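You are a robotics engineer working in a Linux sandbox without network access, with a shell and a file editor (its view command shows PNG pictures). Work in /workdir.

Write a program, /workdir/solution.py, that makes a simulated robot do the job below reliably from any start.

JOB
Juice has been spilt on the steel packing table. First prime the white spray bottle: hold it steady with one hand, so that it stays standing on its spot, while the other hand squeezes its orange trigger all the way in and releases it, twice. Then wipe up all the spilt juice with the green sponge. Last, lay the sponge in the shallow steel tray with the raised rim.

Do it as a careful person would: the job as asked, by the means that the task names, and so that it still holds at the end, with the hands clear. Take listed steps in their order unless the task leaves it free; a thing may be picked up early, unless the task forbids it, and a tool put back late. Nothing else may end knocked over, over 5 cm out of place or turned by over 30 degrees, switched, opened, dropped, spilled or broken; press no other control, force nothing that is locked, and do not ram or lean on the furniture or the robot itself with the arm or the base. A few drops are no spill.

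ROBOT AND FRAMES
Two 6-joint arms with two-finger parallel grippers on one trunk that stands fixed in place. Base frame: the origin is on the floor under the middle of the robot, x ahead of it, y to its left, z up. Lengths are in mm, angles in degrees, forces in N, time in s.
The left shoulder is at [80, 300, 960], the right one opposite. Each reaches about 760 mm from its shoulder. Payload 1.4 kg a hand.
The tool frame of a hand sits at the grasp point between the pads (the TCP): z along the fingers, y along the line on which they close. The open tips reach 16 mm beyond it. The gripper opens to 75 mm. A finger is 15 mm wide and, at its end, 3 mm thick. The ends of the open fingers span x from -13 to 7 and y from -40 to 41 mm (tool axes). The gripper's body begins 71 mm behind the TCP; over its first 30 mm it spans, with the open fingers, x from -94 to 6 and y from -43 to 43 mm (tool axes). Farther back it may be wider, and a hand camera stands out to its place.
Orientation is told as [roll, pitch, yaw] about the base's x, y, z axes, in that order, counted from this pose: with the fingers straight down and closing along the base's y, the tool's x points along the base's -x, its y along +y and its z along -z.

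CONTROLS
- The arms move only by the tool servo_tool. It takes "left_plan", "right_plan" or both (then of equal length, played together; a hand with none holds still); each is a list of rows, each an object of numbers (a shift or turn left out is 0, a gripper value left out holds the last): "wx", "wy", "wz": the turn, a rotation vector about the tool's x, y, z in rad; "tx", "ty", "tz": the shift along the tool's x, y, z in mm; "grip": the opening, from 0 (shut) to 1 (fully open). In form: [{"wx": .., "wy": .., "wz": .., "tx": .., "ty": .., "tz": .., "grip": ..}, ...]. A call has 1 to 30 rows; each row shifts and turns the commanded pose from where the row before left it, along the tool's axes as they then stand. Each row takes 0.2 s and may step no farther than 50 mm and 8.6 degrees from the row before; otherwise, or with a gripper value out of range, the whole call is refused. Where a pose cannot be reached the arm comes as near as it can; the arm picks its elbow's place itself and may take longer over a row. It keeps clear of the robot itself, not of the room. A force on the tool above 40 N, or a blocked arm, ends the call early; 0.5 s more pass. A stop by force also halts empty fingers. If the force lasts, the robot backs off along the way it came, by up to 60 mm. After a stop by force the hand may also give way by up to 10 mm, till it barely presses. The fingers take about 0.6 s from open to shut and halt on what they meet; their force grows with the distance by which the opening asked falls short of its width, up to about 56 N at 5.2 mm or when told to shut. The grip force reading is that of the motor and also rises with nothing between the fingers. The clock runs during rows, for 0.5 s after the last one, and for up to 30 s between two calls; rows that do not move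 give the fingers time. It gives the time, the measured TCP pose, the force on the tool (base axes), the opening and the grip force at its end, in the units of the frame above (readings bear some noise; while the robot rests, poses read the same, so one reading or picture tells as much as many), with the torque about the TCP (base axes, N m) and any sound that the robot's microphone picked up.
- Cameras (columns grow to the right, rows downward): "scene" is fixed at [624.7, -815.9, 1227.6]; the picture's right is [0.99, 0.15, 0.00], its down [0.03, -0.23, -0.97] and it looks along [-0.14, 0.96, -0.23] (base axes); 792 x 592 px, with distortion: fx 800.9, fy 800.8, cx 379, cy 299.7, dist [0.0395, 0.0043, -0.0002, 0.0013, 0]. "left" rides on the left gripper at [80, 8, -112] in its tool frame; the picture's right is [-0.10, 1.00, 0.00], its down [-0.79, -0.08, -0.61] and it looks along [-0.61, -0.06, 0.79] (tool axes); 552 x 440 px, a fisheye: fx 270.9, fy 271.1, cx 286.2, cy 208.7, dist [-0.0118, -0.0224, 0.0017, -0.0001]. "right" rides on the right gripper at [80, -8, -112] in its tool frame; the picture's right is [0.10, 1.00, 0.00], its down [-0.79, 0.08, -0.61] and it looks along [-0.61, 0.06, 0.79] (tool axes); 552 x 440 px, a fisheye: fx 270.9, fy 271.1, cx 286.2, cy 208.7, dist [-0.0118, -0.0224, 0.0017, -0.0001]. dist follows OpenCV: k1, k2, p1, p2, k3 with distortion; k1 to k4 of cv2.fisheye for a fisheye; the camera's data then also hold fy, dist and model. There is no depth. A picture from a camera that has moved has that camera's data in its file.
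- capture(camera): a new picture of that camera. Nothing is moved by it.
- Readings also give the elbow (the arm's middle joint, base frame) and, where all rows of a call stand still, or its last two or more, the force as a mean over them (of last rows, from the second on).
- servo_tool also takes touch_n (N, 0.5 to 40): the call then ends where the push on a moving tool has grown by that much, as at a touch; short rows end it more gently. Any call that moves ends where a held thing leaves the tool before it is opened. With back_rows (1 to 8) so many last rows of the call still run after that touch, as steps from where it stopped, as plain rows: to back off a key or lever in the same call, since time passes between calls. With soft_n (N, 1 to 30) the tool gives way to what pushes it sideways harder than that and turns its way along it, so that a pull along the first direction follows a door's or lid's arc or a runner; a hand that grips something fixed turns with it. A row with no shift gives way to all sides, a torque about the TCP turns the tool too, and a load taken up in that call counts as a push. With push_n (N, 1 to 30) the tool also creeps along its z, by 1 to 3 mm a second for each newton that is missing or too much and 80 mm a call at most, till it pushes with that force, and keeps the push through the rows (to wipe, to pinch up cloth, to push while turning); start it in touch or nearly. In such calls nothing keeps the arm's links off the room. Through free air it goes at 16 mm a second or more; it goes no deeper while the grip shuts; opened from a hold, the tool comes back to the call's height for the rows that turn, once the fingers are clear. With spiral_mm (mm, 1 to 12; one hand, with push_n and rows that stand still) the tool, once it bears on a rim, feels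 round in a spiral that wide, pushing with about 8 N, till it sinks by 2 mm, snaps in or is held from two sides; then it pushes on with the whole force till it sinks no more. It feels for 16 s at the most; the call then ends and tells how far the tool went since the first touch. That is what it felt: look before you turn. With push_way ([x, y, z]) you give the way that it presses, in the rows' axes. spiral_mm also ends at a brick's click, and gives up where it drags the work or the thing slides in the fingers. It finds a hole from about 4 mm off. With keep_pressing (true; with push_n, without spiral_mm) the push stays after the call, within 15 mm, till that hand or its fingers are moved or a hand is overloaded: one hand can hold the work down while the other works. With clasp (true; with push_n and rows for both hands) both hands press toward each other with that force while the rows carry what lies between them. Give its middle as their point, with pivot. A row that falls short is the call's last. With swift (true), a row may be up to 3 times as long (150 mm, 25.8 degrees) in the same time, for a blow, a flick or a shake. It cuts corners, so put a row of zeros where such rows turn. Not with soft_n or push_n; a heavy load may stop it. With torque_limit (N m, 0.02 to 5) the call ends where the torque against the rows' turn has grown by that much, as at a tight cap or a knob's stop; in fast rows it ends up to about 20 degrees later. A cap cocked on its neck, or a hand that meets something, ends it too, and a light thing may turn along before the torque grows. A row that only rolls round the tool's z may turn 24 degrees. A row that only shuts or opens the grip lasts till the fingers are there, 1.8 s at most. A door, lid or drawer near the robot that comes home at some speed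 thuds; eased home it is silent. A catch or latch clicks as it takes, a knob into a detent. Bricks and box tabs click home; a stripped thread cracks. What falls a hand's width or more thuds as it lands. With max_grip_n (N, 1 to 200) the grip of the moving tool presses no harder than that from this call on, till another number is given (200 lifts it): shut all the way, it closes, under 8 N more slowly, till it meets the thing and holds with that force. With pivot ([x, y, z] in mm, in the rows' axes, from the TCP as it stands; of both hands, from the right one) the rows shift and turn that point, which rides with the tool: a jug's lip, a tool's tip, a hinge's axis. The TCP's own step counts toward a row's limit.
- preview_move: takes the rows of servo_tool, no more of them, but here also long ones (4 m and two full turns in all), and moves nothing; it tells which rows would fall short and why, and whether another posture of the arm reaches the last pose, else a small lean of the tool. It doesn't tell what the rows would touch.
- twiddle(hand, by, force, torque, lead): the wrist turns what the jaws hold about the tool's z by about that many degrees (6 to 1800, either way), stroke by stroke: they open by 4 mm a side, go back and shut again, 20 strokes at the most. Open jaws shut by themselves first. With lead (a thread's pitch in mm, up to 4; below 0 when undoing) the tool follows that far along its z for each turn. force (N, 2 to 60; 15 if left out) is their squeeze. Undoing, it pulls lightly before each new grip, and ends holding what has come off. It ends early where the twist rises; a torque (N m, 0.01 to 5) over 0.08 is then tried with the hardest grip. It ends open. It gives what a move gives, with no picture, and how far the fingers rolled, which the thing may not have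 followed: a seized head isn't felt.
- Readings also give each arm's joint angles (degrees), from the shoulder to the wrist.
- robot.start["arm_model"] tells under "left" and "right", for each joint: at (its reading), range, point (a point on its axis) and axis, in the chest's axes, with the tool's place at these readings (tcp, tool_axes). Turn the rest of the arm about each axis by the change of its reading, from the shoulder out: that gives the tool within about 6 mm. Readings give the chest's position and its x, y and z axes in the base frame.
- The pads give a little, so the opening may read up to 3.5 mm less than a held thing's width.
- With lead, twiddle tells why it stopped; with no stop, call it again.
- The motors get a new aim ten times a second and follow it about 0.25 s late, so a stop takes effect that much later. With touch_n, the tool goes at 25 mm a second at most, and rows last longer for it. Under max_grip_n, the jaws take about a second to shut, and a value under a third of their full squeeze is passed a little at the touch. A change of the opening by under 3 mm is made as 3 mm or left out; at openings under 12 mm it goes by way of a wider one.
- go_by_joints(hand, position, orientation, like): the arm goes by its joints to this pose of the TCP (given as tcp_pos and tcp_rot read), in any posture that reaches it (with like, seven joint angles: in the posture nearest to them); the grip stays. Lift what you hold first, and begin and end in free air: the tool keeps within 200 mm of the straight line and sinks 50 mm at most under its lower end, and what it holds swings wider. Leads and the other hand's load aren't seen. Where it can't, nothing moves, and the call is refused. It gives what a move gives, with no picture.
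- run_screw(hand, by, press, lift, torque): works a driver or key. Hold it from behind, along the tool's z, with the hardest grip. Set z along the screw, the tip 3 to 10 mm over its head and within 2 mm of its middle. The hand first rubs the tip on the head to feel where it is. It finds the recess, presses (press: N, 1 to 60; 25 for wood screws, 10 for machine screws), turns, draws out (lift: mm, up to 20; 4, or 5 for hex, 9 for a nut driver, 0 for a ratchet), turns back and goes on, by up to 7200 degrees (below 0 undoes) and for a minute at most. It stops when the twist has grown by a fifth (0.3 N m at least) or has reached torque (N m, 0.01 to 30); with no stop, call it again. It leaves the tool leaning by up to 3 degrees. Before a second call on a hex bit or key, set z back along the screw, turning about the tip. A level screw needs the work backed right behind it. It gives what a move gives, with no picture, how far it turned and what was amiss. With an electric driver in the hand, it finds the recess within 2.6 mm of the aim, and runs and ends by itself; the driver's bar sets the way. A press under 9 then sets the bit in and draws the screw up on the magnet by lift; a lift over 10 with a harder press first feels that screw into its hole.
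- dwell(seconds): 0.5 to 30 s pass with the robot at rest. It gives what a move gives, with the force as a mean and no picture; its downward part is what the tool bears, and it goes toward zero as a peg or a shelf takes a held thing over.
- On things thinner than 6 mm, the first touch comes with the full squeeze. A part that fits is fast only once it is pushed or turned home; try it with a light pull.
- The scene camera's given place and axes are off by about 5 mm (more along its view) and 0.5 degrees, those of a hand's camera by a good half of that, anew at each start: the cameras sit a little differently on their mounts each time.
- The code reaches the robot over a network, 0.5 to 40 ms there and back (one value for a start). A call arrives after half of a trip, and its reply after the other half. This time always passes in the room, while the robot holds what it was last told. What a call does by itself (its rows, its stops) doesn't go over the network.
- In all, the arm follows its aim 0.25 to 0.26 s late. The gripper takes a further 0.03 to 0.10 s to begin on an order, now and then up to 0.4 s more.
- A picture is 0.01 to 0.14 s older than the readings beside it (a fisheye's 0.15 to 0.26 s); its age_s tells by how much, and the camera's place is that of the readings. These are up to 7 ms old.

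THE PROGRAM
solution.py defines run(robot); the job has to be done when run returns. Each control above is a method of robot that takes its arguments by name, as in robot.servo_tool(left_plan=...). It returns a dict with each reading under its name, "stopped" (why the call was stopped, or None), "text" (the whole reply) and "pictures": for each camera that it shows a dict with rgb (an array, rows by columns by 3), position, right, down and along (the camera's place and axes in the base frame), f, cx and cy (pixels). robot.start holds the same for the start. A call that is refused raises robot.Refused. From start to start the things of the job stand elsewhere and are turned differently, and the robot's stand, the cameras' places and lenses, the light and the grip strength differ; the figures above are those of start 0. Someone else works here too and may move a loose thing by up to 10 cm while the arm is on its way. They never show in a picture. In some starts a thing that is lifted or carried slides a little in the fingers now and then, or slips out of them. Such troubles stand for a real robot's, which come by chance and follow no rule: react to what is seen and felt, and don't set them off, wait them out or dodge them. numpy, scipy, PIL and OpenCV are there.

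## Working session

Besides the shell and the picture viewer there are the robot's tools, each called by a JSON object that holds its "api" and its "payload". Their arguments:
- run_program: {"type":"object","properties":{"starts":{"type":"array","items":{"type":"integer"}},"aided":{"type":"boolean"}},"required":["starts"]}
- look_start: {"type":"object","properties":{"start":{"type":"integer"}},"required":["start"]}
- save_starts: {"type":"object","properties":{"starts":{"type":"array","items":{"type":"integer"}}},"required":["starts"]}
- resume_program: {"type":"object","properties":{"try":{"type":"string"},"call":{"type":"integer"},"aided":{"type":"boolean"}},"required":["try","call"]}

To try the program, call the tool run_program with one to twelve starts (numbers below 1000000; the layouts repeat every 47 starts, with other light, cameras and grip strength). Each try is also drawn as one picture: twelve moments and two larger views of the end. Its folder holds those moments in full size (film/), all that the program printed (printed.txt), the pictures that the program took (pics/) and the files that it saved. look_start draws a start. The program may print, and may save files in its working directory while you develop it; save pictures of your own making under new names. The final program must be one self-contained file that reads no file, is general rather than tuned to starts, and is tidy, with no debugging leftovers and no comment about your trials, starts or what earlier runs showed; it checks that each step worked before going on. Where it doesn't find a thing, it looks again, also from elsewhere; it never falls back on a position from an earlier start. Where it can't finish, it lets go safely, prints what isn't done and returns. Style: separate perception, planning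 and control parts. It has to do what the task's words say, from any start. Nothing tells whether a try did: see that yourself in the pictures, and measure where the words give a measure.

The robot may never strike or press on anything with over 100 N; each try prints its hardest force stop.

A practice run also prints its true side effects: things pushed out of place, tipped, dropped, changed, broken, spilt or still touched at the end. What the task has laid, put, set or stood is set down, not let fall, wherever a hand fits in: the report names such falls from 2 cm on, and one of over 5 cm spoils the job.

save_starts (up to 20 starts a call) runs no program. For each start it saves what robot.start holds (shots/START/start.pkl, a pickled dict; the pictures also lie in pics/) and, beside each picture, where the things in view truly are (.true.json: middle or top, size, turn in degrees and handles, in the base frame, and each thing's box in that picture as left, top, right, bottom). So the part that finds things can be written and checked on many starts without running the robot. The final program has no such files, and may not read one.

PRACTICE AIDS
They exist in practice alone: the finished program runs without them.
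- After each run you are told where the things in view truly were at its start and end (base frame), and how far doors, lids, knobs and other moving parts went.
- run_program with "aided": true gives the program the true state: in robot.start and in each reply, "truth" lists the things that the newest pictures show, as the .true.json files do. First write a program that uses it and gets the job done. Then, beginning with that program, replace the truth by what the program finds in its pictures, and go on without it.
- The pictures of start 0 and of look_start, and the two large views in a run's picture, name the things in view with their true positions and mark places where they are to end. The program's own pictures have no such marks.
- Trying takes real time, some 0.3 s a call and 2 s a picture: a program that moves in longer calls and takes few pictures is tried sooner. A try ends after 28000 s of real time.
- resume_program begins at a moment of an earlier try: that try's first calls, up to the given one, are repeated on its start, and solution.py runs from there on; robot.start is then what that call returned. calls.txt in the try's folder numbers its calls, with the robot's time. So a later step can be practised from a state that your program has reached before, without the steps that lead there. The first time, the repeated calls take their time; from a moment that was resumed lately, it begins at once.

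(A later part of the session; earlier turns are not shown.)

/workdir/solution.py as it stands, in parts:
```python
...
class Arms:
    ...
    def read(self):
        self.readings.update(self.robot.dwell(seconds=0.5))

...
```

View /workdir/runs/044_start427/film.png

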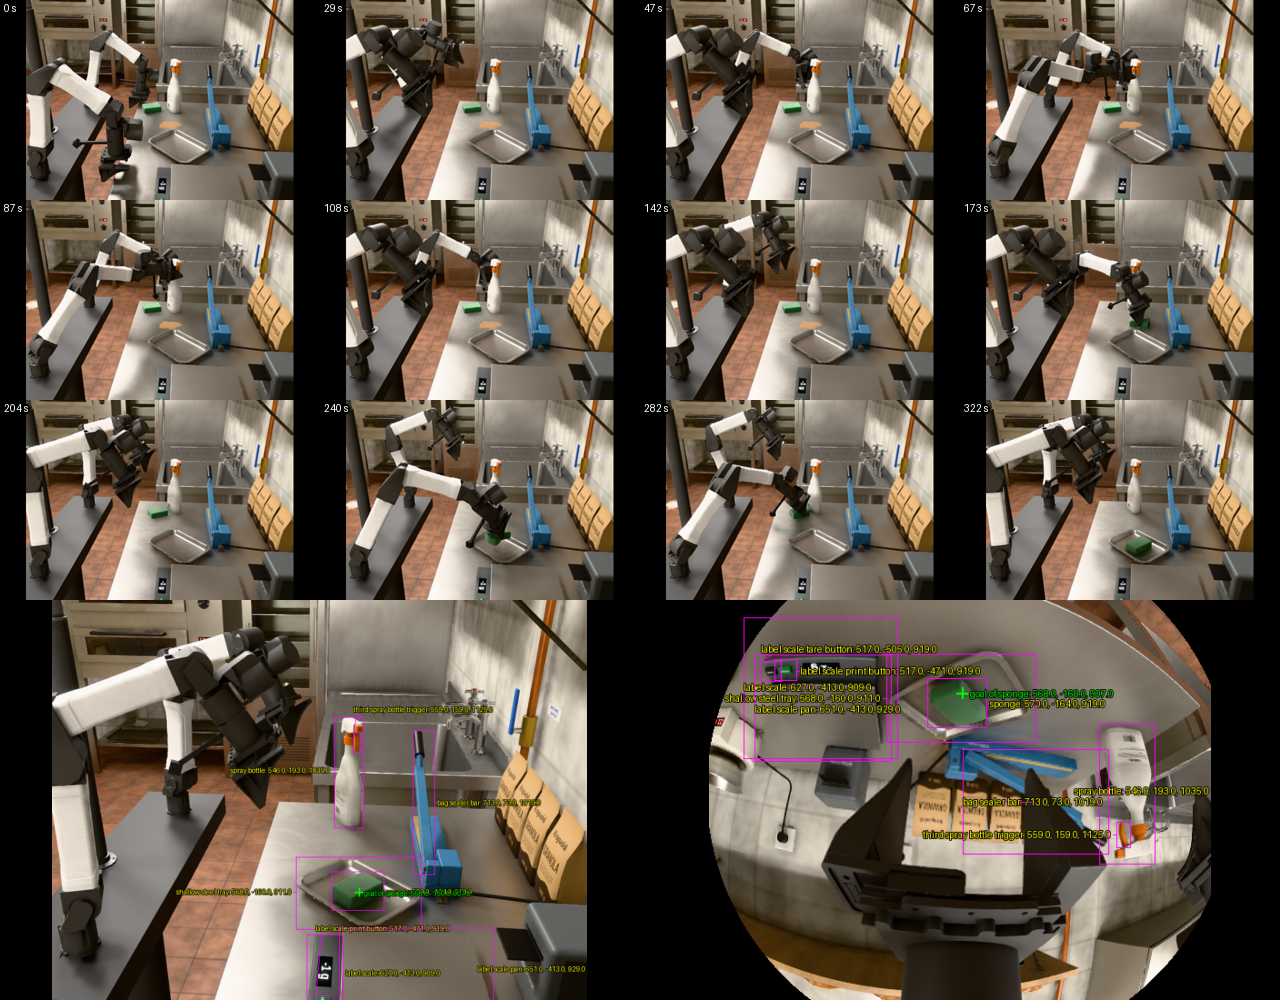

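View /workdir/runs/044_start424/film.png

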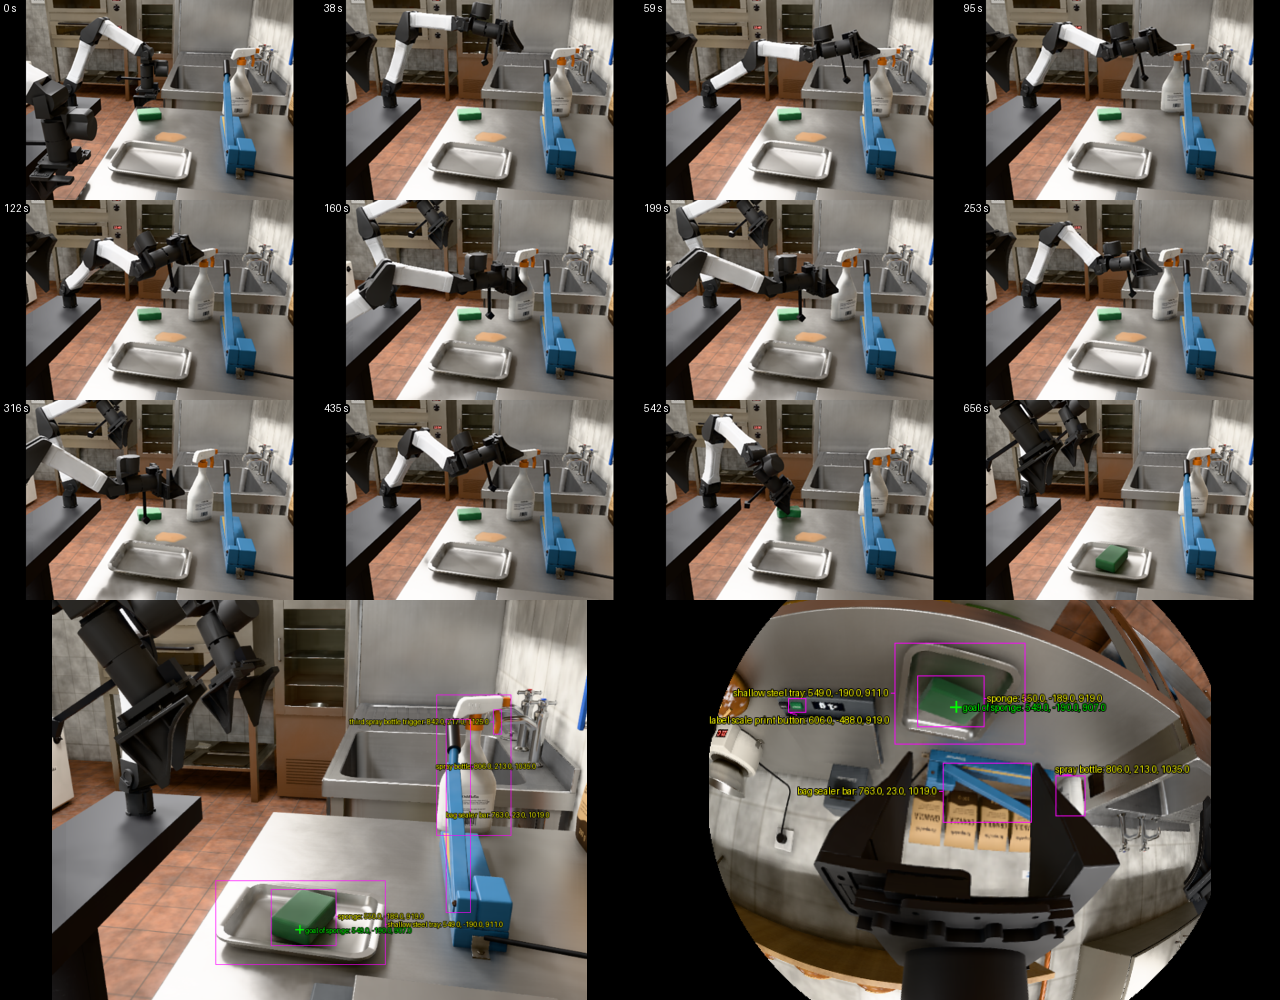

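View /tmp/v044.png

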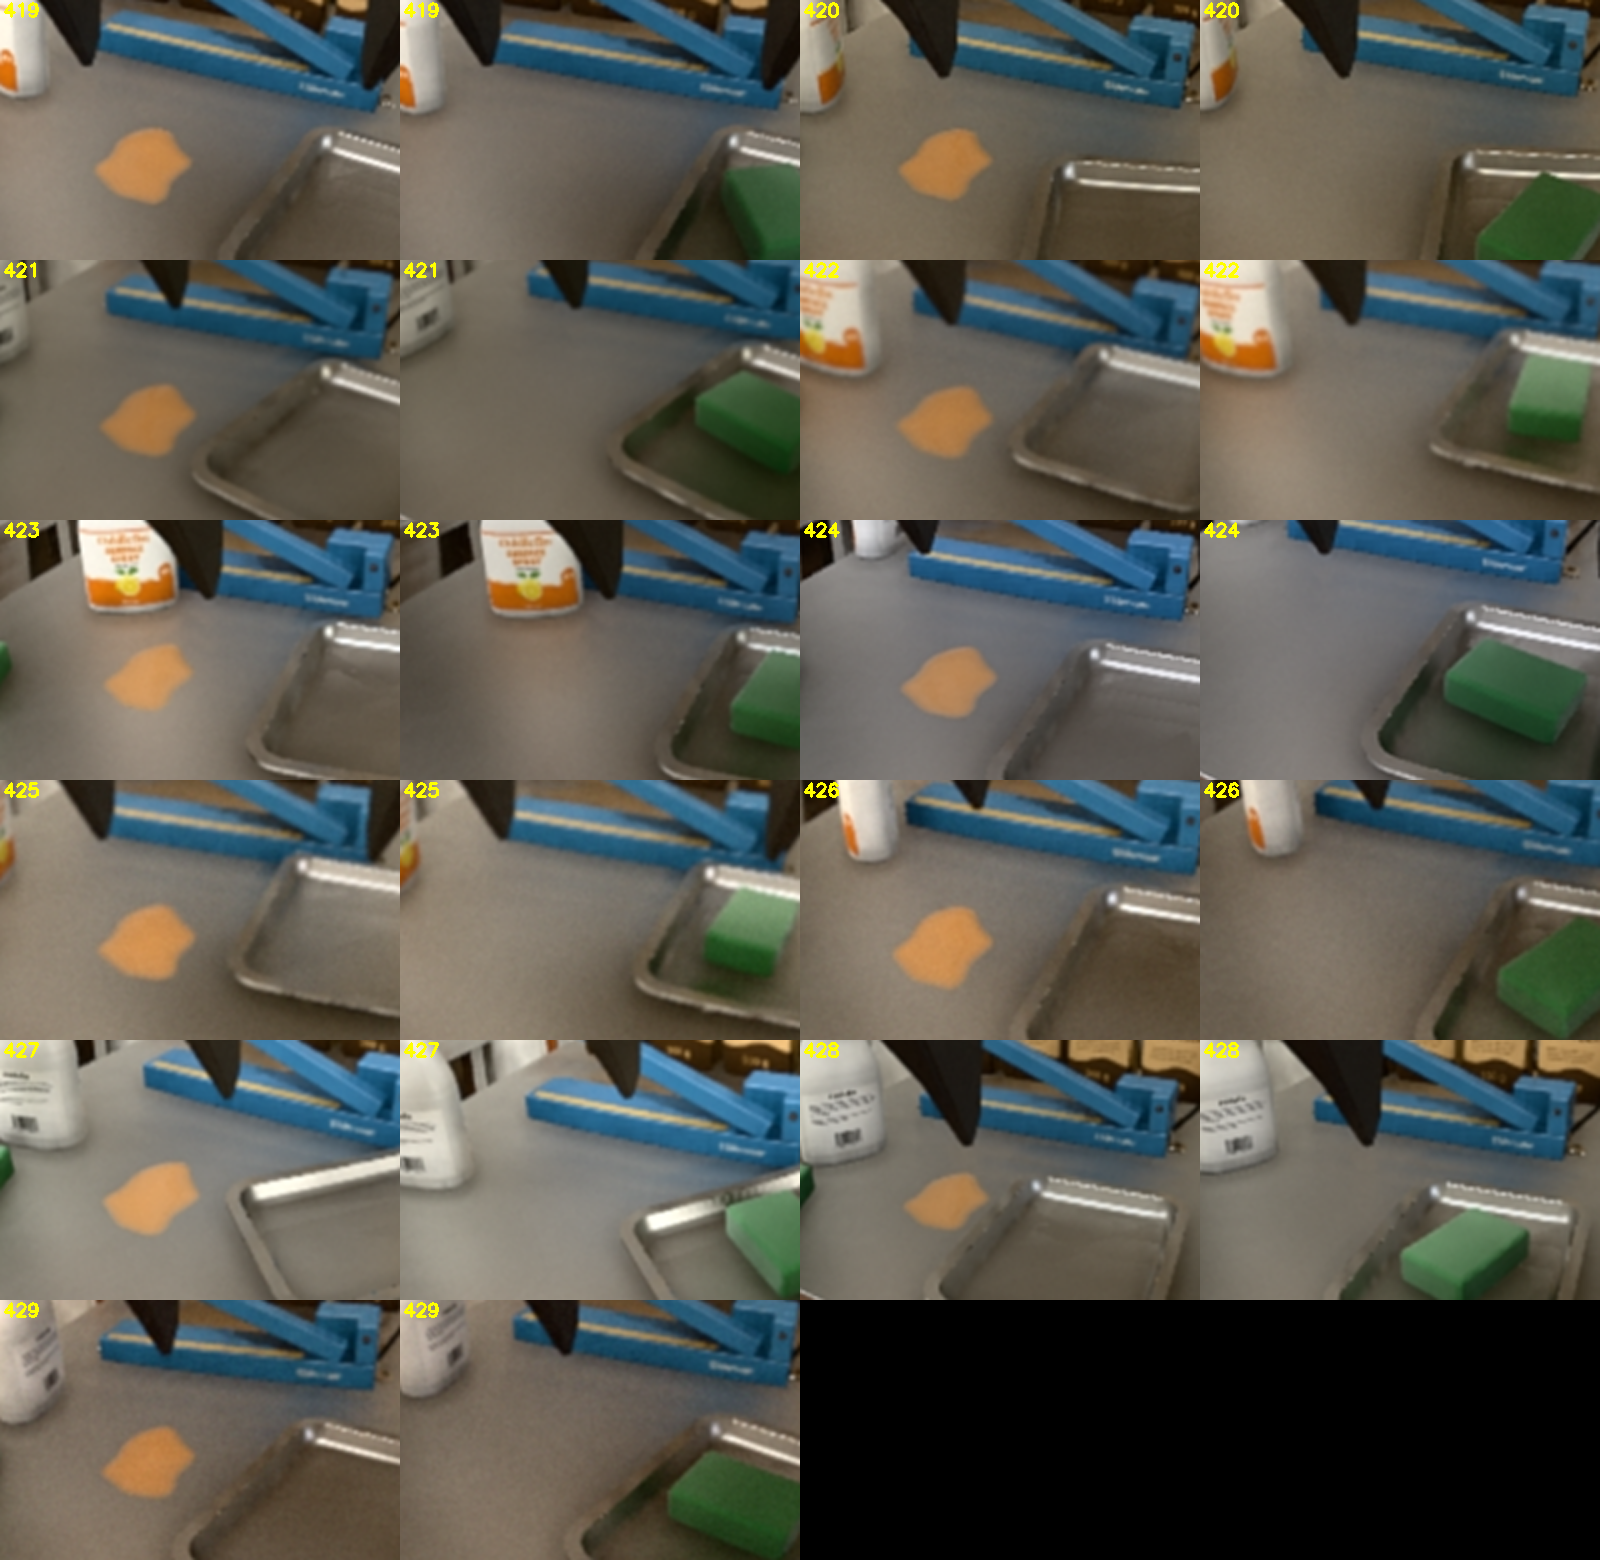

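```bash
cd /workdir && python3 - <<'EOF'
import glob,re,collections
kinds=collections.defaultdict(list);other={}
for d in sorted(glob.glob('runs/04[1-4]_start*'),key=lambda s:int(s.split('start')[1])):
    n=int(d.split('start')[1]);t=open(d+'/printed.txt').read()
    m=[tuple(map(int,x)) for x in re.findall(r'moved by (\d+) mm and turned by (\d+)',t)]
    k='as it stood' if not m else 'turned' if m[0][0]==0 else 'shift<50' if m[0][0]<50 else 'carried'
    kinds[k].append((n,*m))
    o=[l for l in t.splitlines() if l and not l.startswith(('The two','Done'))]
    if o: other[n]=o
    assert t.strip().endswith('Done.')
for k,v in kinds.items(): print(k,len(v),v)
print(len(other),other)
EOF
cmp solution.py old/solution_final_041.py && echo "solution.py is the tested file"
grep -nE 'LOG|TRUTH|truth|pickle|open\(|imwrite|imread|\.save\(|np\.load' solution.py; grep -niE '#.*(start [0-9]|trial|earlier run|layout|debug|todo)' solution.py; grep -n 'print(' solution.py
python3 - <<'EOF'
import ast,re
s=open('/workdir/solution.py').read();t=ast.parse(s)
names=[n.name for n in ast.walk(t) if isinstance(n,(ast.FunctionDef,ast.ClassDef))]
names+=[x.id for n in t.body if isinstance(n,ast.Assign) for g in n.targets for x in ast.walk(g) if isinstance(x,ast.Name)]
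names+=[a.asname or a.name for n in t.body if isinstance(n,(ast.Import,ast.ImportFrom)) for a in n.names]
print('unused:',[n for n in names if len(re.findall(r'\b'+n+r'\b',s))<2 and not n.startswith('__')])
EOF
```

```text
as it stood 24 [(383,), (384,), (386,), (392,), (393,), (394,), (396,), (399,), (400,), (401,), (403,), (404,), (405,), (407,), (408,), (412,), (413,), (416,), (419,), (420,), (421,), (422,), (425,), (427,)]
turned 12 [(385, (0, 30)), (387, (0, 45)), (389, (0, 45)), (390, (0, 30)), (395, (0, 75)), (397, (0, 45)), (411, (0, 30)), (414, (0, 30)), (423, (0, 60)), (426, (0, 30)), (428, (0, 75)), (429, (0, 30))]
carried 7 [(388, (80, 75)), (391, (161, 45)), (398, (148, 15)), (415, (144, 45)), (417, (117, 0)), (418, (141, 45)), (424, (152, 30), (27, 4))]
shift<50 4 [(402, (43, 45)), (406, (16, 45)), (409, (29, 15)), (410, (16, 45))]
7 {384: ['priming the bottle: the bottle is not where it was'], 393: ['priming the bottle: the hand has not closed on the bottle'], 397: ['wiping up the juice: some juice is left'], 415: ['leaving the bottle on its spot: the bottle is not in the hand', 'leaving the bottle on its spot: the bottle has slid in the fingers'], 424: ['priming the bottle: the hand has not closed on the bottle', 'priming the bottle: the hand has not closed on the bottle'], 427: ['The tray seems to have moved; the sponge is put back for a clear look at it.', 'laying the sponge in the tray: the sponge was stopped on its way'], 428: ['wiping up the juice: some juice is left']}
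solution.py is the tested file
1782:                print(f"{title}: {setback}")
1896:            print(f"The two hands cannot both get at the bottle as it stands; for the priming it is "
2038:            print("The tray seems to have moved; the sponge is put back for a clear look at it.")
2062:    print("Not done: " + ", ".join(undone) if undone else "Done.")
unused: []
```

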